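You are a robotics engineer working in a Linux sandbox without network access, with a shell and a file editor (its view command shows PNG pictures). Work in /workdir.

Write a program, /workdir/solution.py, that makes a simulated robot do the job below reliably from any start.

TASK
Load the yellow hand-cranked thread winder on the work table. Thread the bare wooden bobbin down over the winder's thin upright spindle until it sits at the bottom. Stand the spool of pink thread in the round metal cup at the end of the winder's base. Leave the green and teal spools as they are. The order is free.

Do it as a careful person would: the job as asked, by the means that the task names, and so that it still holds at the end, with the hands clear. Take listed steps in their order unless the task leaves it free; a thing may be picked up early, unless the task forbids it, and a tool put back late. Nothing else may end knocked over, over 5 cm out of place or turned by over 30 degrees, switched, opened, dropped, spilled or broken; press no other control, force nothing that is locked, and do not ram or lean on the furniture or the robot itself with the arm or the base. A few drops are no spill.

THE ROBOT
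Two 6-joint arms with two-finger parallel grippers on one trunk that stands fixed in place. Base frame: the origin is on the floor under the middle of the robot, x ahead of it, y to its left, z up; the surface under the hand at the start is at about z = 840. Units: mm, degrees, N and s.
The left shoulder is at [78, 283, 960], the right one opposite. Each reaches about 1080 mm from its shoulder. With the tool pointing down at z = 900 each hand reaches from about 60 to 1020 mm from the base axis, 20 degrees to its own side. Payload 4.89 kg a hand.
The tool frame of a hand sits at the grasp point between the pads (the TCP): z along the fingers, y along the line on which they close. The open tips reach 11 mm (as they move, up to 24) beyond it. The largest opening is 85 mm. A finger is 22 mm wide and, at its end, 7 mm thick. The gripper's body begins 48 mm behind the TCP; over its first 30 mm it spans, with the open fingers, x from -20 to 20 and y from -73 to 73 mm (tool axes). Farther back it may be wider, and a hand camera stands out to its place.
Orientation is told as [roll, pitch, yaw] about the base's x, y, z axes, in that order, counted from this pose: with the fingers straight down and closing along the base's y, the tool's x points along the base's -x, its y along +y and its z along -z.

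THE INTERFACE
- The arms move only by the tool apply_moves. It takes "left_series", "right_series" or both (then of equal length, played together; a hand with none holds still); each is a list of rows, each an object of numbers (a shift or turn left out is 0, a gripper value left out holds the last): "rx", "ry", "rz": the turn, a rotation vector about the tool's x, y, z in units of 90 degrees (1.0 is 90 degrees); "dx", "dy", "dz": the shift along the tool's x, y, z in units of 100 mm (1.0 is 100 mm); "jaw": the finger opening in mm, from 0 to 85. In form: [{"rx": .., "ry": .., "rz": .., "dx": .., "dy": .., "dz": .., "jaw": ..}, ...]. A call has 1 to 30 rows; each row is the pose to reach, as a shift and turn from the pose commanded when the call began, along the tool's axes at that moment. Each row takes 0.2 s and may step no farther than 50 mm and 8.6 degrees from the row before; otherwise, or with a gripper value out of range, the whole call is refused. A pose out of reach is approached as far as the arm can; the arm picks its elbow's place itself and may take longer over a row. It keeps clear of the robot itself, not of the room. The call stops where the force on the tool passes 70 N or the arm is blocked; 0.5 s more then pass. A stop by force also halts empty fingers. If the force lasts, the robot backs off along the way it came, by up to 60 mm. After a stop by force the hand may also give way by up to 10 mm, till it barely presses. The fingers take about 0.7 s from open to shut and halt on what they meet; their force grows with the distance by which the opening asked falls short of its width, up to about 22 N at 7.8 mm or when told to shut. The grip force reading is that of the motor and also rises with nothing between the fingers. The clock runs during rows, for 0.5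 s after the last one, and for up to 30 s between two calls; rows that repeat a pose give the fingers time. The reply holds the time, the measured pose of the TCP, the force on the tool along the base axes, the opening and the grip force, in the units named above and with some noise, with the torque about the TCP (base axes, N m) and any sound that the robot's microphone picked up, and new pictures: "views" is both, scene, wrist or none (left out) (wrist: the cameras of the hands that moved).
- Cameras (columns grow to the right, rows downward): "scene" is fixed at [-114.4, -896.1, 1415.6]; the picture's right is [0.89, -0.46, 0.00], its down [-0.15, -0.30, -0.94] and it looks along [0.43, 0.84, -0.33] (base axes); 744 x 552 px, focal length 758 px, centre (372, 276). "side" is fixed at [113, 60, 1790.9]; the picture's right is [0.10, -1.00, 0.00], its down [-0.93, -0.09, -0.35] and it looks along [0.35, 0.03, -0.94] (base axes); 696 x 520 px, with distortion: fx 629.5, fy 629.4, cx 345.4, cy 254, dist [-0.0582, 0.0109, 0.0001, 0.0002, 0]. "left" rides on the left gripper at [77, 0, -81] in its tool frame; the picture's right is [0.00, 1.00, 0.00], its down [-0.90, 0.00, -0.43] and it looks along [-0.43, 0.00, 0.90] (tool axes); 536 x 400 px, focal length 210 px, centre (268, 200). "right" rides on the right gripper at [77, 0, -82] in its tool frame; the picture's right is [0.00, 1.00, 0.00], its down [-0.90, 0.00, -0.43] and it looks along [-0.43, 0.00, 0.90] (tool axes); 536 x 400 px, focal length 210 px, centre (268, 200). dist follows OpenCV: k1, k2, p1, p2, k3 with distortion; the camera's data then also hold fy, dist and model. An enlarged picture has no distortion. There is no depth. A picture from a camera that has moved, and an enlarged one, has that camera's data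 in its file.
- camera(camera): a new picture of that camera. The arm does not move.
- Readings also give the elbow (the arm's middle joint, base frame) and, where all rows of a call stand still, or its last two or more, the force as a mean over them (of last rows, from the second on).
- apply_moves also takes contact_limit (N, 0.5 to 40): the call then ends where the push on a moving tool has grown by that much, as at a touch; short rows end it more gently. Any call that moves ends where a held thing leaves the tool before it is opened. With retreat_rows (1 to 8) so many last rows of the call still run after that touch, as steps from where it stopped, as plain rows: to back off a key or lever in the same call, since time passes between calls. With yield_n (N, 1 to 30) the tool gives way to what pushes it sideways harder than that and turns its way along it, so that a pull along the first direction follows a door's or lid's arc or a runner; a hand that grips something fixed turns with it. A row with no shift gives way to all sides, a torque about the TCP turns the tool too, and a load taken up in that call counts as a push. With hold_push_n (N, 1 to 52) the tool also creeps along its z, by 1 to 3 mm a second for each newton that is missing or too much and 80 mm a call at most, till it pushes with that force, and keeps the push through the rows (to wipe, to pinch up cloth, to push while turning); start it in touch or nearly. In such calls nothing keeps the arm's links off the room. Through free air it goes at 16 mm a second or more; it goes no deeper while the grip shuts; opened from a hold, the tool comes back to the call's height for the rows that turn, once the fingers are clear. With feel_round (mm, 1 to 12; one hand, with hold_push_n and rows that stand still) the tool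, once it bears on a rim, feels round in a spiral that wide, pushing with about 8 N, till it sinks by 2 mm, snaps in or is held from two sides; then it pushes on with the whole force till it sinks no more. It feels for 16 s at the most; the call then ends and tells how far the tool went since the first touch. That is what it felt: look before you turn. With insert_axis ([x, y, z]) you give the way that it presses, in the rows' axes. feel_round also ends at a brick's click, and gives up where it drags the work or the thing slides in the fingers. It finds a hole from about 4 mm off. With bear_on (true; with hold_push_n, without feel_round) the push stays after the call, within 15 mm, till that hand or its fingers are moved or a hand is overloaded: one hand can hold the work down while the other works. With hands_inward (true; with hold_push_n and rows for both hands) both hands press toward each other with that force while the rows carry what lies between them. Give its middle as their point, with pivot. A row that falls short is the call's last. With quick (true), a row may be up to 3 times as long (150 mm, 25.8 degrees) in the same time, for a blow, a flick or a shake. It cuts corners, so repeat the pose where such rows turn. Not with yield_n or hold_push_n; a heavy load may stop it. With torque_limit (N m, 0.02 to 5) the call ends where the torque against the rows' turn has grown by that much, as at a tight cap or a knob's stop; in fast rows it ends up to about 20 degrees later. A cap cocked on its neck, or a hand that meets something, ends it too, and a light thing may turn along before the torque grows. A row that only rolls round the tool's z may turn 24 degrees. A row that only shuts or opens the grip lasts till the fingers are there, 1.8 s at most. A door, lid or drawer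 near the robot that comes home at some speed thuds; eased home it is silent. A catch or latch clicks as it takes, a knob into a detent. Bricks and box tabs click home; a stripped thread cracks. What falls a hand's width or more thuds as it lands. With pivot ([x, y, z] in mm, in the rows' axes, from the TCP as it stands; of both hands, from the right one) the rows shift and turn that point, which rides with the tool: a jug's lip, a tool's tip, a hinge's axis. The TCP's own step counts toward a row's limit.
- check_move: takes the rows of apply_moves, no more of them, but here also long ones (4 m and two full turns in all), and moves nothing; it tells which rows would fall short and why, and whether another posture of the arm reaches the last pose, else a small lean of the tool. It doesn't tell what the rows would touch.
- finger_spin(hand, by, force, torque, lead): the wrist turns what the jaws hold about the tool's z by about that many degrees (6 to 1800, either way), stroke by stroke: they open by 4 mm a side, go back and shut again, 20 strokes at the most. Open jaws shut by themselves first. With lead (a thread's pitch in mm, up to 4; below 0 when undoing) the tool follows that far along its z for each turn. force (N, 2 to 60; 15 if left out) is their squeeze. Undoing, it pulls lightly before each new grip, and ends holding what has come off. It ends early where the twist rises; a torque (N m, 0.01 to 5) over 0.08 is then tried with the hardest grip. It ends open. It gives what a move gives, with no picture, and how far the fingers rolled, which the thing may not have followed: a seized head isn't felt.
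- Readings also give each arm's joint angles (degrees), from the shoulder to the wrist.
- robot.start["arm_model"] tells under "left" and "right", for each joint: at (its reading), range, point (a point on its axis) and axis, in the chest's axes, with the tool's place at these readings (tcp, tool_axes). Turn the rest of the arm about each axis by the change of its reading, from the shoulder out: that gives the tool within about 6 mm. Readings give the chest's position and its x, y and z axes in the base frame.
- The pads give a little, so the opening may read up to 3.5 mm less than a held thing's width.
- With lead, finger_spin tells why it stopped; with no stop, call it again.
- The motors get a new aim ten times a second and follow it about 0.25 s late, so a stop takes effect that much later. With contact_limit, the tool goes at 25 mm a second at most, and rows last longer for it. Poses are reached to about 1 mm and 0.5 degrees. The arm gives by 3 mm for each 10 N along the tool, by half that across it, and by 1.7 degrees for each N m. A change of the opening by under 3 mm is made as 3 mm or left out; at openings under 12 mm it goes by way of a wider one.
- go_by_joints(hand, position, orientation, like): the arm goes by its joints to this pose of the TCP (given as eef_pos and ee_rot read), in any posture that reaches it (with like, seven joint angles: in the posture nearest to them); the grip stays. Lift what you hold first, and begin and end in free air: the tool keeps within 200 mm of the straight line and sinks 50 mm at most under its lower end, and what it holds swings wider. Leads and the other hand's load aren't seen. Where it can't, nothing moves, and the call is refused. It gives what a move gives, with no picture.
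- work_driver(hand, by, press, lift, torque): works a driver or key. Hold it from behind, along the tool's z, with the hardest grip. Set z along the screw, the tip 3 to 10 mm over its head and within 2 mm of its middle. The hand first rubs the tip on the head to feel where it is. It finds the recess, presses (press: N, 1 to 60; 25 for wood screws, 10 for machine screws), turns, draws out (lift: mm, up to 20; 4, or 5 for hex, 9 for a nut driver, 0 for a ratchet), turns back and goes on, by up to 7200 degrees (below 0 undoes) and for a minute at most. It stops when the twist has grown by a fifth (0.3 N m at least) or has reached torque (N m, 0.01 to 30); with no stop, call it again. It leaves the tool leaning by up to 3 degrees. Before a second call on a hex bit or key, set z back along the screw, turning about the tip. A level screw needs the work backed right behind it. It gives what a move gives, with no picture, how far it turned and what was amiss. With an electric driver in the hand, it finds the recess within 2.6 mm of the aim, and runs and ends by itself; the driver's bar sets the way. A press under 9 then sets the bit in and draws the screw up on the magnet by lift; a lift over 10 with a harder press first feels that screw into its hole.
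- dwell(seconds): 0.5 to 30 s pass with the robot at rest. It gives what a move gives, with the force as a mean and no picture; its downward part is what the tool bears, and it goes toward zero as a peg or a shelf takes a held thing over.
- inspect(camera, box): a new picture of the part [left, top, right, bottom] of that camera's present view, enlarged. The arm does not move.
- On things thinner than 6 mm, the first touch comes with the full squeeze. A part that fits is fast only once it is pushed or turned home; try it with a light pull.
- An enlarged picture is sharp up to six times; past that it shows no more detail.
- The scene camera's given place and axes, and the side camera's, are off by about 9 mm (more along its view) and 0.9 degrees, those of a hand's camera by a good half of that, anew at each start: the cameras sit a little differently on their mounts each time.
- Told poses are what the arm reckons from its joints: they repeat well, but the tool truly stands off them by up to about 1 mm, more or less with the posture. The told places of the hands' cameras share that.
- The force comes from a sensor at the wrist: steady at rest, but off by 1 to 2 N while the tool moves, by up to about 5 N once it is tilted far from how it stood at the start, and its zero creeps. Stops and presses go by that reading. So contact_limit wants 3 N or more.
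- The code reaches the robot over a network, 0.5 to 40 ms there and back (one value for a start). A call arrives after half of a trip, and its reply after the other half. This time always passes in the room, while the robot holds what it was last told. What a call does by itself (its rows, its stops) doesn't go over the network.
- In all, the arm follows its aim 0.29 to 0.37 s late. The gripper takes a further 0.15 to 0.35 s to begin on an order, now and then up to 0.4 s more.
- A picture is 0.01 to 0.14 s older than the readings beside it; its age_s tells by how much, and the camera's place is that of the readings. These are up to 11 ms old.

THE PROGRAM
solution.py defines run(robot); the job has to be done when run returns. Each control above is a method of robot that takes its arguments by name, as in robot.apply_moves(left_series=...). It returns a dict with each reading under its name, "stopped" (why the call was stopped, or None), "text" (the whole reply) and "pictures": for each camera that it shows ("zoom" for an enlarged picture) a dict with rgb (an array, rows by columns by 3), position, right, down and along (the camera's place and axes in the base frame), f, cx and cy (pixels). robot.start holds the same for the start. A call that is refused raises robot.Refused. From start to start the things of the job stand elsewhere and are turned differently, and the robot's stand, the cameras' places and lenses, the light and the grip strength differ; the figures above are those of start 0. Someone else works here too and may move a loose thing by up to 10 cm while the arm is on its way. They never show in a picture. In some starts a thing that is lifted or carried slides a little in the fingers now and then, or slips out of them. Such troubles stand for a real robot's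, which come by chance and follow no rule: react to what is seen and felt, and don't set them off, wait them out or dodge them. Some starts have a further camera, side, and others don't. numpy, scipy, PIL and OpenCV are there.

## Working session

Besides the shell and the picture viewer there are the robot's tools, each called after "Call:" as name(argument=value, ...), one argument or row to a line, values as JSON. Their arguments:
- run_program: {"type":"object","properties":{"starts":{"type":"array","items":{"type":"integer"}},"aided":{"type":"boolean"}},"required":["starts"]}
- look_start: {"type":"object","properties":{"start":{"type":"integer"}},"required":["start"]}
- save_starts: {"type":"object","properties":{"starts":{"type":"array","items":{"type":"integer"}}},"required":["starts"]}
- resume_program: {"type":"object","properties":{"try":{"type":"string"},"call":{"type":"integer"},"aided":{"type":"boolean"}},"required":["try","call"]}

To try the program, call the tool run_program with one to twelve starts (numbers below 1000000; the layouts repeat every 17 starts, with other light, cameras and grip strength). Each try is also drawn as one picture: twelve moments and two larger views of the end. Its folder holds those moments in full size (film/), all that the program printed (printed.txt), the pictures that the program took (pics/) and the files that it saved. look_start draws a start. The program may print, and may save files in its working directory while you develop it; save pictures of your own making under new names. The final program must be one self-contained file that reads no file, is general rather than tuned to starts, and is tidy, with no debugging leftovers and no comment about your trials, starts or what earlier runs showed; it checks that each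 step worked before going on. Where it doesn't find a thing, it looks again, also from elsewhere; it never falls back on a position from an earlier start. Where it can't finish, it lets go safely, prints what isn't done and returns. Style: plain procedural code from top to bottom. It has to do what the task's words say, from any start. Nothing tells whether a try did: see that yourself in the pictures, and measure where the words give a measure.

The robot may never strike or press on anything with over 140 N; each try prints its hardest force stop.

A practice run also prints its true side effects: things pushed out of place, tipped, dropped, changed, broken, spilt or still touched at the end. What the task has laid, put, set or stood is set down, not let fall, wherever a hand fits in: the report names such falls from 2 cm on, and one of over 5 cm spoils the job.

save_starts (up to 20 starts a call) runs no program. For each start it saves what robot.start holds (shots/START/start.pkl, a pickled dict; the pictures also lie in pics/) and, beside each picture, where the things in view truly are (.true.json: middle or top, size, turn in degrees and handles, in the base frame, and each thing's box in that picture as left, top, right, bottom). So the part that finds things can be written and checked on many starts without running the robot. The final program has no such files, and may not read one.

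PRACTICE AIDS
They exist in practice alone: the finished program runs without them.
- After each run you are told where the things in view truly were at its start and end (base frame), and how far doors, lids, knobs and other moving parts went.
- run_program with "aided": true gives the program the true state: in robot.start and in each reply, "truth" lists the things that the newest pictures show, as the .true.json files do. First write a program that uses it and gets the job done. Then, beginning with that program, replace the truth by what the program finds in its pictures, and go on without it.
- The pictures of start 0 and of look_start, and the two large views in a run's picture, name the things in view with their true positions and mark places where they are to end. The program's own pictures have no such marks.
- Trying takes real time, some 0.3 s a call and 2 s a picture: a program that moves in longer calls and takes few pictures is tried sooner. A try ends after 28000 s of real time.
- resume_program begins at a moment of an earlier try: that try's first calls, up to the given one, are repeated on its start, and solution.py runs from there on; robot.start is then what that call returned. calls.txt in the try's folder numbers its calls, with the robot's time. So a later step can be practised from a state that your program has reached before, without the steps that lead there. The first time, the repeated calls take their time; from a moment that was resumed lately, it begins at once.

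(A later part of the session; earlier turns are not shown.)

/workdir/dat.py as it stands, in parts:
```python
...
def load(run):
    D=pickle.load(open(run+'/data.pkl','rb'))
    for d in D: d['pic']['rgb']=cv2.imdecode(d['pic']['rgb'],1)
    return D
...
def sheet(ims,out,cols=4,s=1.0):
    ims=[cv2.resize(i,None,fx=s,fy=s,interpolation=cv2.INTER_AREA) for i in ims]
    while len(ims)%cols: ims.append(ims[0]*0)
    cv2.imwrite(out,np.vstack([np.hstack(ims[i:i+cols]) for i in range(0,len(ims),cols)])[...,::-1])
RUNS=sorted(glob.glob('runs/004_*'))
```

```bash
cd /workdir && cat vis.py && cat lib0.py && cat dat.py
```

```text
import cv2
import numpy as np
from scipy.ndimage import map_coordinates
from scipy.optimize import least_squares, minimize
from scipy.spatial.transform import Rotation

UP = np.array([0.0, 0.0, 1.0])
BOBBIN = {"name": "bobbin", "height": 40.0, "solids": [(15.7, -20, -16.9), (7.8, -16.9, 16.9), (15.7, 16.9, 20)], "rings": [(5.3, -20), (5.3, 20)]}
SPOOL = {"name": "spool", "height": 50.0, "solids": [(15.9, -25, -21), (14.5, -21, 21), (15.9, 21, 25)], "rings": []}
DISC = {"solids": [(20.9, -6, 0)], "rings": []}
CUP = {"solids": [(23.0, -16.5, 0)], "rings": [(19.8, 0)]}

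def unit(v):
    return v / np.linalg.norm(v, axis=-1, keepdims=True)

def make_view(picture, mount=np.zeros(6)):
    axes = np.column_stack([picture["right"], picture["down"], picture["along"]])
    axes = Rotation.from_matrix(axes).as_matrix()
    view = {"told": (np.array(picture["position"], float), axes), "f": picture["f"],
            "middle": np.array([picture["cx"], picture["cy"]]), "edges": {},
            "rgb": picture["rgb"].astype(np.float32)}
    return remount(view, mount)

def remount(view, mount):
    place, axes = view["told"]
    return dict(view, place=place + axes @ mount[:3],
                axes=axes @ Rotation.from_rotvec(mount[3:], degrees=True).as_matrix())

def project(view, points):
    local = (points - view["place"]) @ view["axes"]
    return view["f"] * local[..., :2] / np.maximum(local[..., 2:], 1.0) + view["middle"] - 0.5

def sample(image, pixels):
    flat = pixels.reshape(-1, 2).astype(np.float32)
    count = len(flat)
    flat = np.pad(flat, ((0, -count % 1024), (0, 0))).reshape(-1, 1024, 2)
    values = cv2.remap(image, flat, None, cv2.INTER_LINEAR)
    return values.reshape(len(flat) * 1024, -1)[:count].reshape(pixels.shape[:-1] + image.shape[2:])

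def edge_field(view, spread):
    spread = round(spread * 2) / 2
    if spread not in view["edges"]:
        if spread:
            field = cv2.GaussianBlur(edge_field(view, 0), (0, 0), spread) * (1 + spread ** 2 / 1.5) ** 0.5
        else:
            smooth = cv2.GaussianBlur(view["rgb"], (0, 0), 0.9)
            level = cv2.GaussianBlur(view["rgb"], (0, 0), 4.0) + 25
            gx = cv2.Scharr(smooth, -1, 1, 0) / 32 / level
            gy = cv2.Scharr(smooth, -1, 0, 1) / 32 / level
            xx, yy, xy = (gx * gx).mean(2), (gy * gy).mean(2), (gx * gy).mean(2)
            energy = cv2.GaussianBlur(xx + yy, (0, 0), 2.0) + 0.010 ** 2
            field = np.dstack([xx - yy, 2 * xy]) / (2 * energy[..., None])
        view["edges"][spread] = field
    return view["edges"][spread]

def outline(shape, centre, axis, eye, count=32):
    side = unit(np.cross(axis, eye - centre + [1e-3, 2e-3, 0]))
    frame = np.column_stack([np.cross(side, axis), side, axis])
    eye = (eye - centre) @ frame
    angle = (np.arange(count) + 0.5) * 2 * np.pi / count
    radial = np.column_stack([np.cos(angle), np.sin(angle), np.zeros(count)])
    circles = shape["rings"] + [(r, h) for r, low, high in shape["solids"] for h in (low, high)]
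    points = [r * radial + h * UP for r, h in circles]
    steps = [r * np.cross(UP, radial) * 2 * np.pi / count for r, h in circles]
    for r, low, high in shape["solids"]:
        if eye[0] > r:
            n = max(1, round((high - low) * count / 100))
            heights = low + (np.arange(n)[:, None] + 0.5) * (high - low) / n
            for sign in (-1, 1):
                points.append(r * np.array([r / eye[0], sign * np.sqrt(1 - (r / eye[0]) ** 2), 0]) + heights * UP)
                steps.append(np.tile(UP * (high - low) / n, (n, 1)))
    points, steps = np.vstack(points), np.vstack(steps)
    ray = eye - points + 1e-6
    a = (ray[:, :2] ** 2).sum(1)
    nearest = -(points[:, :2] * ray[:, :2]).sum(1) / a
    seen = np.ones(len(points), bool)
    for r, low, high in shape["solids"]:
        half = np.sqrt(np.maximum(nearest ** 2 - ((points[:, :2] ** 2).sum(1) - (r - 0.05) ** 2) / a, 0))
        ends = np.sort((np.array([[low + 0.05], [high - 0.05]]) - points[:, 2]) / ray[:, 2], axis=0)
        seen &= np.minimum(nearest + half, ends[1]) <= np.maximum(np.maximum(nearest - half, ends[0]), 0)
    return centre + points[seen] @ frame.T, steps[seen] @ frame.T

def edge_match(view, shape, centre, axis, shifts, blur=0.0, count=32):
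    points, steps = outline(shape, centre, axis, view["place"], count)
    du, dv = (project(view, points + steps / 2) - project(view, points - steps / 2)).T
    length = np.hypot(du, dv) + 1e-6
    weights = np.column_stack([dv * dv - du * du, -2 * du * dv]) / length[:, None] / length.sum()
    scale = view["f"] / max((centre - view["place"]) @ view["axes"][:, 2], 1.0)
    field = sample(edge_field(view, min(blur * scale, 12)), project(view, points + shifts[:, None]))
    return (field * weights).sum((1, 2))

def lattice(spans, step):
    ticks = [np.arange(-round(s / step), round(s / step) + 1) * step for s in spans]
    return np.stack(np.meshgrid(*ticks, indexing="ij"), -1).reshape(-1, len(spans))

def draw(view,shape,c,a,im=None,col=(0,255,0)):
    im=view['rgb'].astype(np.uint8) if im is None else im
    for u in project(view,outline(shape,c,a,view['place'],64)[0]): cv2.circle(im,(int(u[0]*8),int(u[1]*8)),6,col,-1,cv2.LINE_AA,3)
    return im

def slide_fit(views, shape, centre, axis, spans, step=2.0, frame=np.eye(3), finest=0.1):
    """Shift the model over ever finer grids to where its outline matches best; gives place and match."""
    while True:
        shifts = lattice(spans, step) @ frame.T
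        score = np.mean([edge_match(v, shape, centre, axis, shifts, 0.6 * step, 32 if step > 1 else 64) for v in views], 0)
        centre = centre + shifts[score.argmax()]
        if step <= finest:
            return centre, score.max()
        spans = np.minimum(spans, 1.5 * step)
        step /= 2

def calibrate(sights, places):
    """sights: (view, index, seen place in the view's told camera axes)."""
    def errors(x):
        turn = Rotation.from_rotvec(x[3:6], degrees=True).as_matrix()
        out = [x[:3] / 5, x[3:6] / 0.6]
        for (place, axes), index, seen in sights:
            expected = ((x[6:].reshape(-1, 3)[index] - place) @ axes - x[:3]) @ turn
            miss = expected - seen
            along = miss @ unit(seen)
            out += [(miss - along * unit(seen)) / 0.15, [along / 2.0]]
        return np.concatenate(out)
    fit = least_squares(errors, np.concatenate([np.zeros(6), *places]), loss="soft_l1")
    return fit.x[:6], fit.x[6:].reshape(-1, 3), fit.fun[6:].reshape(-1,4)

def in_sight(view, points):
    """Whether points lie in the picture and above the fingers in it."""
    local = (points - view["place"]) @ view["axes"]
    u, v = np.moveaxis(project(view, points), -1, 0)
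    return (u > 6) & (u < view["rgb"].shape[1] - 6) & (v > 6) & (v < view["rgb"].shape[0] - 6) & (local[..., 1] < 0.16 * local[..., 2])

def sweep(views, shape, axis, tiles):
    shifts = lattice([18, 18, 0], 3.0)
    found = []
    for tile in tiles:
        total, count = np.zeros(len(shifts)), np.zeros(len(shifts))
        for view in views:
            seen = in_sight(view, tile + shifts)
            if seen.any():
                total += seen * edge_match(view, shape, tile, axis, shifts, 1.2, 24)
                count += seen
        score = total / np.maximum(count, 1)
        found.append((score.max(), tile + shifts[score.argmax()]))
    return sorted(found, key=lambda f: -f[0])

def tint(rgb):
    logs = np.log(rgb + 8)
    return logs[..., ::2] - logs[..., 1:2]
import numpy as np, pickle, time
from scipy.spatial.transform import Rotation as Rot
R0=np.diag([-1.,1.,-1.])
def rot_of(rpy): return Rot.from_euler('xyz',rpy,degrees=True).as_matrix()@R0
def pose(r,h): return np.array(r[h+'_eef_pos'],float),rot_of(r[h+'_ee_rot'])
S={}
LOG=[]
def rows_to(p0,Ra,p1,Rb,jaw=None,step=40,ang=7.5):
    d=Ra.T@(p1-p0); rv=Rot.from_matrix(Ra.T@Rb).as_rotvec(degrees=True)
    n=int(max(1,np.ceil(np.linalg.norm(d)/step),np.ceil(np.linalg.norm(rv)/ang)))
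    rows=[]
    for i in range(1,n+1):
        f=i/n
        row=dict(dx=d[0]*f/100,dy=d[1]*f/100,dz=d[2]*f/100,rx=rv[0]*f/90,ry=rv[1]*f/90,rz=rv[2]*f/90)
        row={k:float(v) for k,v in row.items()}
        if jaw is not None: row['jaw']=jaw
        rows.append(row)
    return rows
def go(robot,h,p,R,jaw=None,step=40,**kw):
    if h not in S: S[h]=pose(robot.start,h)
    p0,Ra=S[h]; p=np.array(p,float)
    rows=rows_to(p0,Ra,p,R,jaw,step)
    r=robot.apply_moves(**{h+'_series':rows+rows[-1:]},**kw)
    S[h]=pose(r,h) if r['stopped'] else (p,R)
    log(h,np.round(p,1),'->',r[h+'_eef_pos'],r[h+'_ee_rot'],'F',r[h+'_force'],'w',r[h+'_grip_width'],r[h+'_gripper_force'],'t',r['clock'],r['stopped'] or '',[l for l in r['text'].split('\n') if ':' not in l or 'sound' in l])
    S['r']=r
    return r
def true(r,name,key='centre'):
    return [t for t in r['truth'] if t['name']==name and key in t]
import cv2
def log(*a):
    with open('log.txt','a') as f: print(*a,file=f)
DATA=[]
def keep(tag,r,cam):
    p=dict(r['pictures'][cam]); p['rgb']=cv2.imencode('.png',p['rgb'])[1]
    DATA.append(dict(tag=tag,pic=p,truth=r.get('truth'),read={k:v for k,v in S['r'].items() if k.startswith('right_')}))
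    pickle.dump(DATA,open('data.pkl','wb'))
def zoom(robot,tag,pts,margin):
    p,R=pose(S['r'],'right'); c=p+R@np.array([77,0,-82.]); A=R@np.array([[0,1,0],[-.902,0,-.4315],[-.4315,0,.902]]).T
    q=(np.array(pts,float)-c)@A; uv=q[:,:2]/q[:,2:]*209.9+[268,200]; m=(margin*209.9/q[:,2:])
    lo=np.maximum((uv-m).min(0),0); hi=np.minimum((uv+m).max(0),[536,400])
    r=robot.inspect(camera='right',box=[int(lo[0]),int(lo[1]),int(hi[0]),int(hi[1])]); keep(tag,r,'zoom'); return r
import pickle,cv2,numpy as np,glob
from vis import *
def load(run):
    D=pickle.load(open(run+'/data.pkl','rb'))
    for d in D: d['pic']['rgb']=cv2.imdecode(d['pic']['rgb'],1)
    return D
def truth(d,name,key='centre'):
    c=[t for t in d['truth'] if t['name']==name and key in t]
    if name=='thread spool': c=[t for t in c if not (t['yaw']==135 and t['tilt']==0)]
    return np.array(c[0][key]) if c else None
def sheet(ims,out,cols=4,s=1.0):
    ims=[cv2.resize(i,None,fx=s,fy=s,interpolation=cv2.INTER_AREA) for i in ims]
    while len(ims)%cols: ims.append(ims[0]*0)
    cv2.imwrite(out,np.vstack([np.hstack(ims[i:i+cols]) for i in range(0,len(ims),cols)])[...,::-1])
RUNS=sorted(glob.glob('runs/004_*'))
```

```bash
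cd /workdir && for f in t4.py t5.py t6.py t7.py t8.py; do echo "== $f"; cat $f; done; cat summ.py; python3 summ.py 2>/dev/null | head -60; ls runs; ls runs/004_start1; cat runs/004_start1/log.txt | head -60
```

```text
== t4.py
from dat import *
np.set_printoptions(precision=2,suppress=True,linewidth=200)
CAL=pickle.load(open('cal.pkl','rb'))
tot=0;tot2=0
rs=np.arange(16,25,.25); zs=np.arange(850,876,.5)
for run in RUNS:
    D=load(run); sp=truth(D[0],'winder spindle','top'); cup=truth(D[0],'winder spool cup','top')+[0,0,15]
    m,pl=CAL[run]
    V=[make_view(d['pic'],m) for d in D[3:10]]
    best=(0,)
    for r in (19.5,20,22.75,23,23.25):
        c,s=slide_fit(V,{'solids':[],'rings':[(r,0)]},cup,UP,[4,4,6],1)
        best=max(best,(s,r,c),key=lambda a:a[0])
    c=best[2]
    print(run,best[:2],c-cup,pl[0]-sp,np.linalg.norm((c-pl[0])[:2]))
    sh=np.column_stack([zs*0,zs*0,zs-c[2]-(pl[0][2]-916)*0])
    tot=tot+np.array([np.mean([edge_match(v,{'solids':[],'rings':[(r,0)]},c,UP,sh,0,64) for v in V],0) for r in rs])
from scipy.ndimage import maximum_filter
tot/=len(RUNS)
for i,j in zip(*np.where((tot==maximum_filter(tot,3))&(tot>.15))): print(rs[i],zs[j],tot[i,j])
== t5.py
from dat import *
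np.set_printoptions(precision=2,suppress=True,linewidth=200)
CAL=pickle.load(open('cal.pkl','rb'))
for name,sh in (('wooden bobbin',BOBBIN),('thread spool',SPOOL)):
    items=[]
    for run in RUNS:
        D=load(run); m,pl=CAL[run]
        for d in D:
            if d['tag'] in ('between '+name,'held '+name,'overzoom '+name) and truth(d,name) is not None:
                v=make_view(d['pic'],m); c=truth(d,name)
                if np.linalg.norm(c-v['place'])>170 or np.abs(project(v,c)-[268,200]).max()>90: continue
                p,s=slide_fit([v],sh,c,UP,[4,4,4],1)
                if s>.4: items.append([v,p,c,s])
    print(name,len(items),np.mean([i[3] for i in items]))
    def mk(x):
        H=sh['height']/2
        return dict(sh,solids=[(x[0],-H,-H+x[1]),(x[2],-H+x[1],H-x[1]),(x[0],H-x[1],H)],rings=[(x[3],H),(x[3],-H)] if len(x)>3 else [])
    x=[15.8,3,8,5.4] if sh is BOBBIN else [15.7,4,14.5]
    sub=items[::2]
    for it in range(3):
        for k in range(len(x)):
            res=[]
            for dx in (-.4,-.2,-.1,0,.1,.2,.4):
                y=list(x);y[k]+=dx
                res.append((np.mean([slide_fit([i[0]],mk(y),i[1],UP,[.5,.5,.5],.25)[1] for i in sub]),y))
            x=max(res)[1]
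        for i in items: i[1],i[3]=slide_fit([i[0]],mk(x),i[1],UP,[2,2,2],.5)
        print(np.array(x),max(res)[0])
    e=np.array([(i[1]-i[2]) for i in items]); print(e.mean(0),e.std(0))
    sheet([draw(i[0],mk(x),i[1],UP)[:,68:468] for i in items[::max(1,len(items)//8)][:8]],'v/a.png' if sh is BOBBIN else 'v/b.png',8,0.6)
cv2.imwrite('v/a.png',np.vstack([cv2.imread('v/a.png'),cv2.imread('v/b.png')]))
== t6.py
from dat import *
import json,itertools
CAL=pickle.load(open('cal.pkl','rb'))
B=[(-122,106,-35,35,-76,-64),(-92,12,-12,12,-64,-8),(-92,-60,-15,24,-64,58),(-114,-92,-41,41,-7,75),(-175,-114,-46,10,22,46),(35,45,2,19,-64,26),(-4,4,-4,4,0,18)]
def ov(v,sp,u,k=1):
    im=cv2.resize(v['rgb'].astype(np.uint8),None,fx=k,fy=k,interpolation=cv2.INTER_CUBIC); F=np.column_stack([u,np.cross(UP,u),UP])
    for b in B:
        C=np.array(list(itertools.product(b[:2],b[2:4],b[4:])));P=project(v,sp+C@F.T)*k
        for i in range(8):
            for j in (1,2,4):
                if not i&j: cv2.line(im,tuple(P[i].astype(int)),tuple(P[i|j].astype(int)),(0,255,0),1,cv2.LINE_AA)
    return im
u=unit(np.array([-1,1,0.]))
ims=[]
p=json.load(open('runs/002_start4/pics/003_zoom.json')); p['rgb']=cv2.imread('runs/002_start4/pics/003_zoom.png')[...,::-1]
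v=make_view(p); sp=np.array([488,78,916.])
c,s=slide_fit([v],DISC,sp,UP,[24,24,0],1.5,v['axes']); ims.append(cv2.resize(ov(v,c,u),(804,600)))
run=RUNS[4];D=load(run);m,pl=CAL[run]
for d in (D[2],D[0],[d for d in D if d['tag']=='over wooden bobbin'][0]):
    v=make_view(d['pic'],m); im=ov(v,pl[0],u,3); q=(project(v,pl[0]-u*35-UP*10)*3).astype(int); x0=np.clip(q[0]-402,0,1608-804);y0=np.clip(q[1]-300,0,600); ims.append(im[y0:y0+600,x0:x0+804])
sheet(ims,'v/a.png',2,0.9)
== t7.py
from dat import *
import time
np.set_printoptions(precision=2,suppress=True,linewidth=200)
CAL=pickle.load(open('cal.pkl','rb'))
for run in RUNS:
    D=load(run); m,pl=CAL[run]
    sp=truth(D[0],'winder spindle','top'); cup=truth(D[0],'winder spool cup','top')+[0,0,13.5]
    t=time.time(); tiles=lattice([270,350,0],39)+[430,0,0]
    out=[]
    for d in D[:3]:
        v=make_view(d['pic'])
        ds=[slide_fit([v],DISC,c,UP,[2,2,0],1,finest=1)[::-1] for s,c in sweep([v],DISC,UP,tiles+916*UP)[:8]]
        cs=[slide_fit([v],CUP,c,UP,[2,2,0],1,finest=1)[::-1] for s,c in sweep([v],CUP,UP,tiles+868.5*UP)[:8]]
        P=sorted([(a+b,a,b,np.linalg.norm(p-sp),np.linalg.norm(q-cup)) for a,p in ds for b,q in cs if abs(np.linalg.norm((p-q)[:2])-73)<9],reverse=True)
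        good=[x for x in P if max(x[3:])<20];bad=[x for x in P if max(x[3:])>=20]
        out.append(f"{np.array(good[0][1:]) if good else None} bad {bad[0][0] if bad else 0:.2f}")
    print(run,*out,round(time.time()-t,1))
    V=[make_view(d['pic'],m) for d in D[:3]]
    T=[(t['name'][:6],np.array(t['centre'])) for t in D[0]['truth'] if t['name'] in('wooden bobbin','thread spool')]
    for sh in (BOBBIN,SPOOL):
        t=time.time(); F=sweep(V,sh,UP,tiles+(840+sh['height']/2)*UP)[:10]
        F=sorted([slide_fit(vs,sh,c,UP,[2,2,0],1,finest=.5)[::-1] for s,c in F for vs in [[v for v in V if in_sight(v,c)]] if vs],key=lambda f:-f[0])
        print('   ',sh['name'],[(round(float(s),2),min((round(float(np.linalg.norm((c-p)[:2]))),n) for n,p in T)) for s,c in F[:6]],round(time.time()-t,1))
== t8.py
from dat import *
np.set_printoptions(precision=2,suppress=True,linewidth=220)
CAL=pickle.load(open('cal.pkl','rb'))
u=unit(np.array([-1,1,0.]));w=np.cross(UP,u)
def side(v,c,r=14.5):
    e=v['place']-c; e[2]=0; e=unit(e); s=np.cross(UP,e)
    P=np.array([c+r*(np.cos(a)*e+np.sin(a)*s)+h*UP for a in (-.6,0,.6) for h in (-8,0,8)])
    return np.median(sample(v['rgb'],project(v,P)),0)
for run in RUNS:
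    D=load(run); m,pl=CAL[run]; sp=pl[0]
    V=[make_view(d['pic'],m) for d in D[:3]]; v=V[1]
    P=lattice([80,30,0],10)@np.array([u,w,UP])+sp-76*UP+w*100
    tab=sample(v['rgb'],project(v,P)); ref=np.median(tint(tab),0); L=np.median(tab[:,1])
    f=lambda c:str(np.append(tint(c)-ref,c[1]/L))
    g=lambda p:f(np.median(sample(v['rgb'],project(v,p+lattice([3,3,0],3))),0))
    print(run[-6:],'ref',ref,int(L),'spread',np.ptp(tint(tab),axis=0),'beam',g(sp-45*u-10*UP),'disc',g(sp+12*w),'cup',g(sp+73*u-60*UP),'base',g(sp+20*u-22*w-64*UP),'floor',g(sp+200*u-76*UP+60*w),g(sp+260*w-76*UP))
    T=[np.array(t['centre']) for t in D[0]['truth'] if t['name']=='thread spool']
    print('      ',[f(side(V[1],c)) for c in T],[f(side(make_view(d['pic'],m),truth(d,'thread spool'))) for d in D if d['tag'] in('held thread spool','between thread spool') and truth(d,'thread spool') is not None][:3])
import pickle,json,glob,sys
import numpy as np
from PIL import Image
ss=[int(a) for a in sys.argv[1:]] or range(17)
for s in ss:
    d=pickle.load(open(f'shots/{s}/start.pkl','rb'))
    th={}
    for f in glob.glob(f'shots/{s}/pics/*.true.json'):
        for t in json.load(open(f))['things']:
            k=(t['name'],tuple(t.get('centre',t.get('top'))))
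            th[k]=t
    print('==',s,list(d['pictures']),'L',d['left_eef_pos'],d['left_ee_rot'],'R',d['right_eef_pos'],d['right_ee_rot'],'chest',d['chest position'], 'scene',d['pictures']['scene']['position'],d['pictures']['scene']['f'],d['pictures']['scene']['rgb'].shape, d['pictures']['left']['f'],d['pictures']['left']['rgb'].shape)
    for k in sorted(th):
        t=th[k]
        print('   ',k,t.get('size'),t.get('yaw'),t.get('foot_top_z'),t.get('tilt'),t.get('handles'))
== 0 ['scene', 'right', 'left', 'side'] L [550.8, 349.8, 1196.2] [0.0, 0.1, 0.0] R [451.3, -144.4, 1227.6] [0.1, -0.1, -0.1] chest [0.1, -0.1, 960.1] scene [-114.4 -896.1 1415.6] 758.3 (552, 744, 3) 209.9 (400, 536, 3)
    ('spare button', (735.0, 212.0, 842.0)) [27.0, 27.0, 5.0] 155.0 [840.0, 845.0] 0 None
    ('thread spool', (416.0, -111.0, 865.0)) [32.0, 30.0, 50.0] -105.0 [840.0, 890.0] 0 None
    ('thread spool', (623.0, -190.0, 865.0)) [32.0, 30.0, 50.0] 135.0 [840.0, 890.0] 0 None
    ('thread spool', (662.0, -229.0, 865.0)) [32.0, 30.0, 50.0] 135.0 [840.0, 890.0] 0 None
    ('winder crank', (617.0, 41.0, 950.0)) None None None None [[667.0, 40.0, 950.0]]
    ('winder spindle', (523.0, 113.0, 914.0)) None None None None None
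    ('winder spindle', (523.0, 113.0, 916.0)) [40.0, 40.0] -45.0 None None None
    ('winder spool cup', (472.0, 165.0, 855.0)) [36.0, 36.0] -45.0 None None None
    ('wooden bobbin', (428.0, 95.0, 860.0)) [32.0, 32.0, 40.0] 174.0 [840.0, 880.0] 0 None
== 1 ['scene', 'right', 'left', 'side'] L [528.6, 275.2, 1203.0] [0.0, 0.0, 0.0] R [522.7, -202.3, 1175.4] [0.0, 0.0, 0.0] chest [0.2, -0.0, 960.0] scene [1171.1  -40.  1292.8] 758.3 (552, 744, 3) 209.9 (400, 536, 3)
    ('button jar lid', (799.0, 78.0, 919.0)) [68.0, 68.0, 15.0] -55.0 [911.0, 926.0] 0 None
    ('needle bar', (832.0, -178.0, 955.0)) None None None None None
    ('presser foot', (847.0, -163.0, 1060.0)) None None None None [[847.0, -163.0, 1124.0]]
    ('spare button', (700.0, 177.0, 842.0)) [27.0, 27.0, 5.0] 155.0 [840.0, 845.0] 0 None
    ('spare button', (757.0, 163.0, 842.0)) [27.0, 27.0, 5.0] 135.0 [840.0, 845.0] 0 None
    ('thread spool', (414.0, -123.0, 865.0)) [32.0, 30.0, 50.0] -7.0 [840.0, 890.0] 0 None
    ('thread spool', (530.0, -283.0, 865.0)) [32.0, 30.0, 50.0] 135.0 [840.0, 890.0] 0 None
    ('thread spool', (569.0, -322.0, 865.0)) [32.0, 30.0, 50.0] 135.0 [840.0, 890.0] 0 None
    ('winder crank', (582.0, 6.0, 950.0)) None None None None [[632.0, 5.0, 950.0]]
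    ('winder spindle', (488.0, 78.0, 914.0)) None None None None None
    ('winder spindle', (488.0, 78.0, 916.0)) [40.0, 40.0] -45.0 None None None
    ('winder spool cup', (436.0, 129.0, 855.0)) [36.0, 36.0] -45.0 None None None
    ('wooden bobbin', (267.0, 13.0, 860.0)) [32.0, 32.0, 40.0] -43.0 [840.0, 880.0] 0 None
== 2 ['scene', 'right', 'left', 'side'] L [505.3, 242.8, 1195.2] [0.0, -0.2, 0.0] R [462.4, -104.4, 1165.4] [0.0, 0.0, -0.1] chest [-0.1, -0.1, 959.9] scene [ 249.  -730.2 1222.1] 758.3 (552, 744, 3) 209.9 (400, 536, 3)
    ('button jar', (764.0, 113.0, 881.0)) [80.0, 80.0, 83.0] -55.0 [840.0, 923.0] 0 None
    ('button jar lid', (764.0, 113.0, 919.0)) [68.0, 68.0, 15.0] -55.0 [911.0, 926.0] 0 None
    ('needle bar', (796.0, -143.0, 955.0)) None None None None None
    ('presser foot', (811.0, -128.0, 1060.0)) None None None None [[812.0, -127.0, 1124.0]]
    ('spare button', (665.0, 212.0, 842.0)) [27.0, 27.0, 5.0] 155.0 [840.0, 845.0] 0 None
    ('spare button', (721.0, 198.0, 842.0)) [27.0, 27.0, 5.0] 135.0 [840.0, 845.0] 0 None
    ('thread spool', (426.0, -114.0, 865.0)) [32.0, 30.0, 50.0] 84.0 [840.0, 890.0] 0 None
    ('thread spool', (486.0, -175.0, 865.0)) [32.0, 30.0, 50.0] 135.0 [840.0, 890.0] 0 None
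    ('thread spool', (525.0, -214.0, 865.0)) [32.0, 30.0, 50.0] 135.0 [840.0, 890.0] 0 None
    ('winder crank', (547.0, 41.0, 950.0)) None None None None [[596.0, 40.0, 950.0]]
    ('winder spindle', (453.0, 113.0, 914.0)) None None None None None
    ('winder spindle', (453.0, 113.0, 916.0)) [40.0, 40.0] -45.0 None None None
    ('winder spool cup', (401.0, 165.0, 855.0)) [36.0, 36.0] -45.0 None None None
    ('wooden bobbin', (226.0, 17.0, 860.0)) [32.0, 32.0, 40.0] -78.0 [840.0, 880.0] 0 None
== 3 ['scene', 'right', 'left', 'side'] L [467.0, 310.3, 1200.8] [0.0, 0.0, 0.1] R [543.4, -136.7, 1151.2] [0.0, 0.1, 0.0] chest [-0.0, 0.1, 960.0] scene [-203.6  875.1 1437. ] 758.3 (552, 744, 3) 209.9 (400, 536, 3)
    ('button jar', (764.0, 113.0, 881.0)) [80.0, 80.0, 83.0] -55.0 [840.0, 923.0] 0 None
    ('button jar lid', (764.0, 113.0, 919.0)) [68.0, 68.0, 15.0] -55.0 [911.0, 926.0] 0 None
    ('needle bar', (796.0, -143.0, 955.0)) None None None None None
    ('presser foot', (811.0, -128.0, 1060.0)) None None None None [[812.0, -127.0, 1124.0]]
    ('spare button', (665.0, 212.0, 842.0)) [27.0, 27.0, 5.0] 155.0 [840.0, 845.0] 0 None
    ('thread spool', (503.0, -91.0, 865.0)) [32.0, 30.0, 50.0] 112.0 [840.0, 890.0] 0 None
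    ('thread spool', (512.0, -231.0, 865.0)) [32.0, 30.0, 50.0] 135.0 [840.0, 890.0] 0 None
    ('thread spool', (551.0, -269.0, 865.0)) [32.0, 30.0, 50.0] 135.0 [840.0, 890.0] 0 None
    ('winder crank', (547.0, 41.0, 950.0)) None None None None [[596.0, 40.0, 950.0]]
    ('winder spindle', (453.0, 113.0, 914.0)) None None None None None
    ('winder spindle', (453.0, 113.0, 916.0)) [40.0, 40.0] -45.0 None None None
    ('winder spool cup', (401.0, 165.0, 855.0)) [36.0, 36.0] -45.0 None None None
    ('wooden bobbin', (363.0, 83.0, 860.0)) [32.0, 32.0, 40.0] -143.0 [840.0, 880.0] 0 None
== 4 ['scene', 'right', 'left', 'side'] L [494.0, 265.9, 1171.9] [0.0, 0.0, 0.0] R [442.6, -170.2, 1220.4] [0.0, 0.0, 0.1] chest [-0.1, -0.0, 960.0] scene [ 674.7  683.1 1164.1] 710.6 (552, 744, 3) 209.9 (400, 536, 3)
    ('button jar lid', (799.0, 78.0, 919.0)) [68.0, 68.0, 15.0] -55.0 [911.0, 926.0] 0 None
    ('presser foot', (847.0, -163.0, 1060.0)) None None None None [[847.0, -163.0, 1124.0]]
    ('spare button', (700.0, 177.0, 842.0)) [27.0, 27.0, 5.0] 155.0 [840.0, 845.0] 0 None
    ('spare button', (757.0, 163.0, 842.0)) [27.0, 27.0, 5.0] 135.0 [840.0, 845.0] 0 None
    ('thread spool', (425.0, -136.0, 865.0)) [32.0, 30.0, 50.0] -2.0 [840.0, 890.0] 0 None
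    ('thread spool', (536.0, -277.0, 865.0)) [32.0, 30.0, 50.0] 135.0 [840.0, 890.0] 0 None
002_start4
003_start0
003_start4
004_start1
004_start2
004_start3
004_start5
004_start6
004_start7
004_start8
004_start9
005_start8
calls.txt
data.pkl
film
film.png
log.txt
pics
printed.txt
solution.py
left [ 450.  520. 1230.] -> [449.9, 520.2, 1230.1] [-0.1, 0.0, 0.0] F [0.5, -0.3, 0.1] w 85.2 0.0 t 2.2  []
right [ 400. -150. 1170.] -> [400.0, -150.1, 1170.5] [0.0, -0.1, 0.0] F [0.1, -0.2, 0.0] w 85.2 0.1 t 3.8  []
right [ 380.  130. 1170.] -> [379.5, 130.3, 1169.7] [-0.1, 0.0, 0.0] F [-0.5, -0.6, 0.0] w 85.2 0.0 t 6.2  []
right [ 530.    0. 1170.] -> [530.2, -0.3, 1170.3] [0.1, 0.0, 0.0] F [-0.1, 0.0, -0.3] w 85.2 0.1 t 8.0  []
right [ 497.   103.5 1196. ] -> [496.6, 103.3, 1196.0] [0.0, 0.0, 0.0] F [-0.1, -0.4, -0.1] w 85.2 0.1 t 9.4  []
right [ 462.   138.5 1036. ] -> [462.3, 138.1, 1036.2] [0.1, 0.0, 90.0] F [-0.4, 0.0, 0.2] w 85.2 0.1 t 12.6  []
right [ 521.5  163.  1045. ] -> [521.5, 163.5, 1045.4] [0.0, 20.2, 44.9] F [0.5, 0.4, 0.2] w 85.2 0.0 t 14.8  []
right [ 497.    48.8 1066.4] -> [496.8, 49.1, 1066.6] [20.1, -0.1, 0.2] F [-0.1, 0.0, -0.2] w 85.2 0.2 t 17.3  []
right [ 462.    68.5 1036. ] -> [462.3, 68.3, 1036.3] [0.2, -0.2, -90.1] F [-0.1, 0.0, 0.2] w 85.2 0.1 t 20.7  []
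right [ 446.6  118.9 1078.3] -> [446.8, 118.7, 1078.3] [0.1, -19.7, -45.0] F [-0.4, 0.0, -0.6] w 85.2 0.1 t 22.9  []
right [ 486.7   78.8 1026. ] -> [487.1, 78.5, 1026.6] [0.0, -0.1, -45.0] F [-0.1, 0.3, -0.2] w 85.2 0.0 t 24.3  []
right [ 414. -123. 1080.] -> [414.0, -122.9, 1080.0] [-0.2, 0.0, 44.8] F [-0.2, -0.2, -0.2] w 85.2 0.1 t 27.7  []
right [ 414. -123. 1020.] -> [414.4, -122.7, 1020.4] [-0.2, 0.0, 44.8] F [0.1, 0.2, 0.2] w 60.5 0.1 t 28.9  []
{'name': 'thread spool', 'centre': [414.0, -123.0, 865.0], 'size': [32.0, 30.0, 50.0], 'yaw': -7.0, 'tilt': 0, 'foot_top_z': [840.0, 890.0]}
right [ 414. -123.  940.] -> [414.0, -122.6, 940.7] [-0.2, 0.0, 44.8] F [-0.1, -0.1, 0.0] w 60.5 0.0 t 30.1  []
{'name': 'thread spool', 'centre': [427.0, -68.0, 865.0], 'size': [32.0, 30.0, 50.0], 'yaw': -13.0, 'tilt': 0, 'foot_top_z': [840.0, 890.0]}
MOVED
right [ 427.  -68. 1020.] -> [427.2, -68.1, 1020.2] [-0.2, 0.0, 44.8] F [-0.5, -0.3, -0.5] w 60.5 0.0 t 31.5  []
right [427. -68. 940.] -> [426.7, -67.6, 939.9] [-0.2, 0.0, 44.8] F [-0.2, 0.2, 0.4] w 60.5 0.0 t 32.7  []
right [427. -68. 883.] -> [427.1, -68.0, 882.9] [-0.2, 0.0, 44.8] F [-0.1, 0.1, 0.3] w 60.0 0.0 t 35.8  []
{'name': 'thread spool', 'centre': [428.0, -63.0, 865.0], 'size': [32.0, 30.0, 50.0], 'yaw': -13.0, 'tilt': 0, 'foot_top_z': [840.0, 890.0]}
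right [427. -68. 883.] -> [427.1, -68.0, 883.0] [-0.2, 0.0, 44.8] F [-0.2, 0.0, 0.6] w 31.9 34.9 t 37.4  []
right [427. -68. 893.] -> [426.9, -67.8, 892.8] [-0.2, 0.0, 44.8] F [0.3, 0.0, -0.4] w 31.9 34.9 t 38.4  []
HELD (array([-4.2, -0.1, 17.8]), 0)
right [ 427.  -68. 1000.] -> [427.4, -68.3, 1000.4] [-0.2, 0.0, 44.8] F [-0.2, 0.8, -0.4] w 31.9 34.7 t 39.8  []
HELD (array([-4.2,  0.6, 18.4]), 0)
right [ 436.  129. 1000.] -> [436.2, 129.2, 1000.4] [0.1, 0.1, -44.9] F [-0.1, -0.2, -0.2] w 31.9 35.0 t 43.2  []
HELD (array([-4.3, -0.3, 18.4]), 0)
right [436. 129. 926.] -> [436.2, 129.2, 926.4] [0.1, 0.0, -44.9] F [-0.4, 0.1, 0.3] w 31.9 34.3 t 44.4  []
HELD (array([-4.2, -0.3, 18.4]), 0)
right [436. 129. 894.] -> [436.3, 129.7, 910.9] [0.1, 0.0, -44.9] F [-0.6, 0.1, 1.7] w 31.9 35.7 t 45.9 stopped in row 1 (right hand): the force on the tool changed by as much as was asked; the commanded pose now lies on the row's line, as far along as the tool got []
right [436.3 129.7 910.9] -> [436.3, 129.7, 910.8] [0.1, 0.0, -44.9] F [-0.3, -0.1, 0.7] w 50.4 0.0 t 46.9  []
right [ 436.3  129.7 1030. ] -> [436.0, 129.1, 1030.3] [0.1, 0.0, -44.9] F [0.1, 0.0, 0.3] w 50.4 0.0 t 48.3  []
PLACED {'name': 'thread spool', 'centre': [61.0, 358.0, 15.0], 'size': [32.0, 30.0, 50.0], 'yaw': -156.0, 'tilt': 90, 'foot_top_z': [-7.0, 37.0]}
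right [ 267.   13. 1080.] -> [266.8, 12.9, 1080.4] [0.0, -0.2, 44.6] F [0.0, 0.0, -0.1] w 50.4 0.1 t 51.7  []
right [ 267.   13. 1020.] -> [267.1, 13.2, 1020.1] [0.0, -0.1, 45.1] F [-0.3, -0.4, -0.2] w 60.5 0.0 t 52.9  []
{'name': 'wooden bobbin', 'centre': [267.0, 13.0, 860.0], 'size': [32.0, 32.0, 40.0], 'yaw': -43.0, 'tilt': 0, 'foot_top_z': [840.0, 880.0]}
right [267.  13. 930.] -> [266.2, 12.3, 930.8] [0.0, -0.1, 45.1] F [-0.3, -0.2, 0.2] w 60.5 0.0 t 54.3  []
{'name': 'wooden bobbin', 'centre': [267.0, 13.0, 860.0], 'size': [32.0, 32.0, 40.0], 'yaw': -43.0, 'tilt': 0, 'foot_top_z': [840.0, 880.0]}
right [267.  13. 868.] -> [266.4, 12.5, 868.7] [0.0, -0.1, 45.1] F [-0.5, -0.4, 0.5] w 60.5 0.1 t 57.6  []
{'name': 'wooden bobbin', 'centre': [267.0, 13.0, 860.0], 'size': [32.0, 32.0, 40.0], 'yaw': -43.0, 'tilt': 0, 'foot_top_z': [840.0, 880.0]}
right [267.  13. 868.] -> [266.4, 12.6, 868.8] [0.0, -0.2, 45.1] F [-0.2, 0.2, 1.1] w 31.9 35.4 t 59.2  []
right [267.  13. 878.] -> [266.6, 12.3, 878.8] [0.0, -0.1, 45.1] F [-0.2, 0.1, -0.1] w 31.9 34.9 t 60.2  []
HELD (array([-0.8,  0.2,  8.8]), 0)
right [ 267.   13. 1000.] -> [266.3, 12.6, 1001.0] [0.0, -0.2, 45.1] F [-0.4, -0.3, -0.4] w 31.9 34.8 t 61.8  []
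HELD (array([-0.7, -0.2,  9. ]), 0)
right [ 488.   78. 1000.] -> [488.2, 77.1, 1000.2] [0.1, 0.3, -45.1] F [0.0, -0.1, -0.1] w 31.9 34.7 t 65.2  []
HELD (array([-0.7,  0.5,  8.2]), 0)
right [488.  78. 972.] -> [487.8, 77.3, 972.3] [0.1, 0.2, -45.1] F [-0.1, 0.3, 0.3] w 31.9 34.8 t 66.3  []
HELD (array([-0.4, -0.1,  8.3]), 0)
right [488.  78. 940.] -> [488.2, 77.4, 944.5] [0.0, 0.2, -45.1] F [-0.2, 0.0, 1.1] w 31.9 35.1 t 68.3 stopped in row 2 (right hand): the force on the tool changed by as much as was asked; the commanded pose now lies on the row's line, as far along as the tool got []
right [488.2  77.4 944.5] -> [488.2, 77.4, 944.4] [0.0, 0.2, -45.1] F [-0.3, 0.0, 0.3] w 49.7 0.1 t 69.3  []
right [ 488.2   77.4 1030. ] -> [488.2, 77.5, 1030.3] [0.1, 0.2, -45.1] F [-0.6, 0.0, -0.6] w 49.7 0.0 t 70.7  []
PLACED {'name': 'wooden bobbin', 'centre': [488.0, 77.0, 936.0], 'size': [32.0, 32.0, 40.0], 'yaw': -133.0, 'tilt': 0, 'foot_top_z': [916.0, 956.0]}
```

View /workdir/start0/pics/000_scene.png

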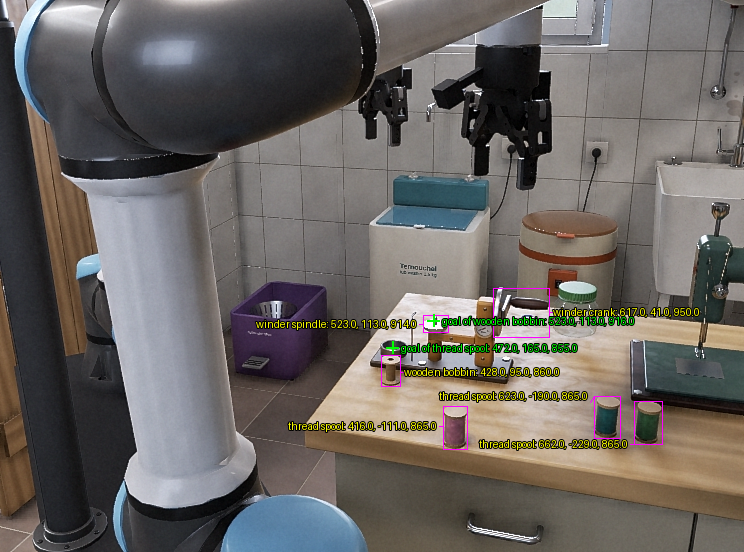

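View /workdir/start0/pics/000_side.png

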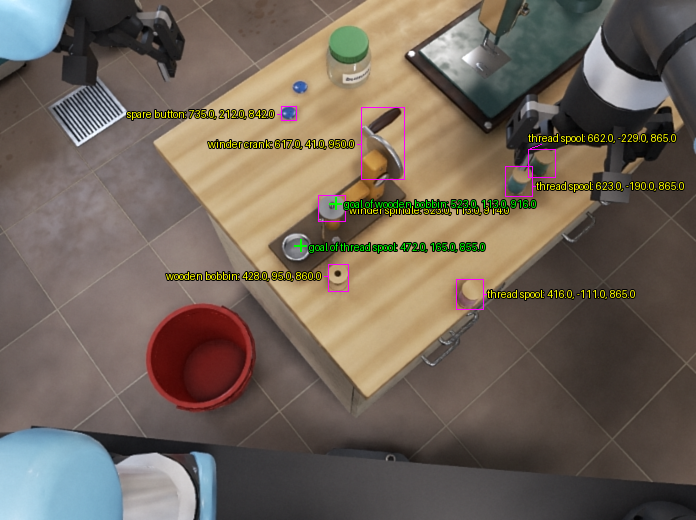

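```bash
cd /workdir && cat > t9.py <<'E'
from dat import *
D=load(RUNS[0])
print([(i,d['tag']) for i,d in enumerate(D)])
ims=[]
for t in ('survey','calib','over wooden bobbin','between wooden bobbin','held wooden bobbin','between thread spool','held thread spool','placed wooden bobbin'):
    c=[d for d in D if d['tag'].startswith(t)]
    if c: ims.append(c[-1]['pic']['rgb'])
D=load('runs/004_start5')
ims+= [d['pic']['rgb'] for d in D if d['tag'].startswith('lost')][:1]
sheet(ims,'v/a.png',3,0.8)
E
python3 t9.py; cat runs/004_start1/solution.py | sed -n '45,200p'; python3 - <<'E'
import pickle
d=pickle.load(open('/workdir/shots/0/start.pkl','rb'))
print({k:v for k,v in d.items() if k not in('pictures','text','truth')})
E
```

```text
[(0, 'survey'), (1, 'survey'), (2, 'survey'), (3, 'calib'), (4, 'calib'), (5, 'calib'), (6, 'calib'), (7, 'calib'), (8, 'calib'), (9, 'calib'), (10, 'over thread spool'), (11, 'overzoom thread spool'), (12, 'over thread spool'), (13, 'overzoom thread spool'), (14, 'between thread spool'), (15, 'held thread spool'), (16, 'held thread spool'), (17, 'held thread spool'), (18, 'held thread spool'), (19, 'placed thread spool'), (20, 'over wooden bobbin'), (21, 'overzoom wooden bobbin'), (22, 'over wooden bobbin'), (23, 'overzoom wooden bobbin'), (24, 'between wooden bobbin'), (25, 'held wooden bobbin'), (26, 'held wooden bobbin'), (27, 'held wooden bobbin'), (28, 'held wooden bobbin'), (29, 'placed wooden bobbin')]
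    if name=='thread spool': c=[t for t in c if not (t['yaw']==135 and t['tilt']==0)]
    return c[0] if c else None
def run(robot):
    r=robot.start
    sp=np.array(true(r,'winder spindle','top')[0]['top']); cup=np.array(true(r,'winder spool cup','top')[0]['top'])
    go(robot,'left',[450,520,1230],rot_of([0,0,0]))
    for p in ((400,-150,1170),(380,130,1170),(530,0,1170)):
        r=go(robot,'right',p,rot_of([0,0,0]),views='wrist'); keep('survey',r,'right')
    mid=(sp+cup)/2; mid[2]=916
    for yaw,roll,pitch,zt in ((0,0,0,280),(90,0,0,120),(45,0,20,150),(0,20,0,160),(-90,0,0,120),(-45,0,-20,160),(-45,0,0,110)):
        R=Rot.from_euler('z',yaw,degrees=True).as_matrix()@rot_of([roll,pitch,0])
        go(robot,'right',mid-R@np.array([35,0,zt]),R)
        zoom(robot,'calib',[sp,cup+[0,0,15]],38)
    Rp=rot_of([0,0,-45])
    order=[('thread spool',cup,50,43),('wooden bobbin',sp,40,28)]
    if int(robot.start['left_eef_pos'][0]*10)%2: order=order[::-1]
    for name,goal,h,gz in order:
        t=thing(robot.start,name); c=np.array(t['centre'])
        R=rot_of([0,0,45])
        go(robot,'right',[c[0],c[1],1080],R)
        for z in (1020,890+h):
            r=go(robot,'right',[c[0],c[1],z],R,jaw=60,views='wrist'); keep('over '+name,r,'right')
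            t=thing(r,name) or t; log(t)
            if np.linalg.norm(np.array(t['centre'])-c)>1:
                c=np.array(t['centre']); log('MOVED')
                go(robot,'right',[c[0],c[1],1020],R)
                go(robot,'right',[c[0],c[1],z],R)
            zoom(robot,'overzoom '+name,[c],45)
        r=go(robot,'right',[c[0],c[1],840+gz],R,contact_limit=8)
        r=zoom(robot,'between '+name,[c],40);  log(thing(r,name))
        r=go(robot,'right',[c[0],c[1],840+gz],R,jaw=0)
        ok=True
        for p,RR in (([c[0],c[1],850+gz],R),([c[0],c[1],1000],R),([goal[0],goal[1],1000],Rp),([goal[0],goal[1],goal[2]+gz+28],Rp)):
            r=go(robot,'right',p,RR)
            if r['stopped'] or r['right_grip_width']<20:
                log(r['text']); ok=False
                r=robot.dwell(seconds=2); log(r['text'])
                q=S['right'][0]
                r=go(robot,'right',[q[0],q[1],1100],RR,jaw=85,views='wrist'); keep('lost '+name,r,'right'); log('LOST',thing(r,name))
                break
            r=zoom(robot,'held '+name,[np.array(p)+[0,0,h/2-gz]],40); t=thing(r,name)
            tp,tR=pose(S['r'],'right')
            log('HELD',t and (np.round(tR.T@(np.array(t['centre'])-tp),1),t['tilt']))
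        if not ok: continue
        r=go(robot,'right',[goal[0],goal[1],goal[2]+gz-4],Rp,contact_limit=5)
        p=S['right'][0]
        r=go(robot,'right',p,Rp,jaw=50)
        r=go(robot,'right',[p[0],p[1],1030],Rp)
        r=zoom(robot,'placed '+name,[goal+[0,0,h/2]],50); log('PLACED',thing(r,name))
{'stopped': None, 'clock': 0.0, 'left_eef_pos': [550.8, 349.8, 1196.2], 'left_ee_rot': [0.0, 0.1, 0.0], 'left_force': [0.0, 0.0, 0.0], 'left_torque': [0.0, 0.0, 0.0], 'left_grip_width': 85.3, 'left_gripper_force': 0.0, 'left_joint angles': [-7.5, -1.4, 0.0, 83.6, 82.1, 90.0, -7.6], 'left_elbow': [50.2, 412.1, 1384.8], 'right_eef_pos': [451.3, -144.4, 1227.6], 'right_ee_rot': [0.1, -0.1, -0.1], 'right_force': [0.0, 0.0, 0.0], 'right_torque': [0.0, 0.0, 0.0], 'right_grip_width': 85.3, 'right_gripper_force': 0.0, 'right_joint angles': [18.8, -3.2, 0.0, 80.6, 77.6, 89.9, 18.9], 'right_elbow': [35.0, -421.0, 1384.0], 'chest position': [0.1, -0.1, 960.1], 'chest axes': [[1.0, 0.0, 0.0], [0.0, 1.0, 0.0], [0.0, 0.0, 1.0]], 'arm_model': {'left': {'at': [-7.54, -1.45, 0.0, 83.6, 82.07, 90.0, -7.58], 'range': [[-170.0, 170.0], [-95.0, 112.0], [0.0, 0.0], [2.0, 164.0], [-66.0, 273.0], [-170.0, 170.0], [-175.0, 175.0]], 'point': [[60.0, 420.0, 0.0], [78.1, 283.2, 0.0], [78.1, 283.2, 0.0], [50.3, 411.7, 424.9], [435.3, 462.6, 478.4], [451.9, 336.7, 478.4], [550.9, 349.9, 378.2]], 'axis': [[0.0, 0.0, -1.0], [-0.1313, 0.9913, 0.0], [0.0, 0.0, 0.0], [-0.1313, 0.9913, 0.0], [0.1313, -0.9913, 0.0], [0.9913, 0.1313, -0.0014], [0.0014, 0.0001, 1.0]], 'slides': [False, False, False, False, False, False, False], 'tcp': [550.7, 349.8, 236.2], 'tool_axes': [[-1.0, 0.0006, 0.0014], [0.0006, 1.0, -0.0001], [-0.0014, -0.0001, -1.0]]}, 'right': {'at': [18.84, -3.19, 0.0, 80.65, 77.58, 89.94, 18.9], 'range':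 [[-170.0, 170.0], [-95.0, 112.0], [0.0, 0.0], [2.0, 164.0], [-66.0, 273.0], [-170.0, 170.0], [-175.0, 175.0]], 'point': [[60.0, -420.0, 0.0], [15.4, -289.4, 0.0], [15.4, -289.4, 0.0], [35.4, -421.0, 424.3], [397.5, -297.4, 509.4], [356.5, -177.2, 509.4], [451.3, -144.8, 409.7]], 'axis': [[0.0, 0.0, 1.0], [-0.323, 0.9464, 0.0], [0.0, 0.0, 0.0], [-0.323, 0.9464, 0.0], [0.323, -0.9464, 0.0], [-0.9464, -0.323, -0.0022], [0.0017, 0.0017, -1.0]], 'slides': [False, False, False, False, False, False, False], 'tcp': [451.5, -144.5, 267.6], 'tool_axes': [[-1.0, 0.001, -0.0017], [0.001, 1.0, 0.0017], [0.0017, 0.0017, -1.0]]}}}
```

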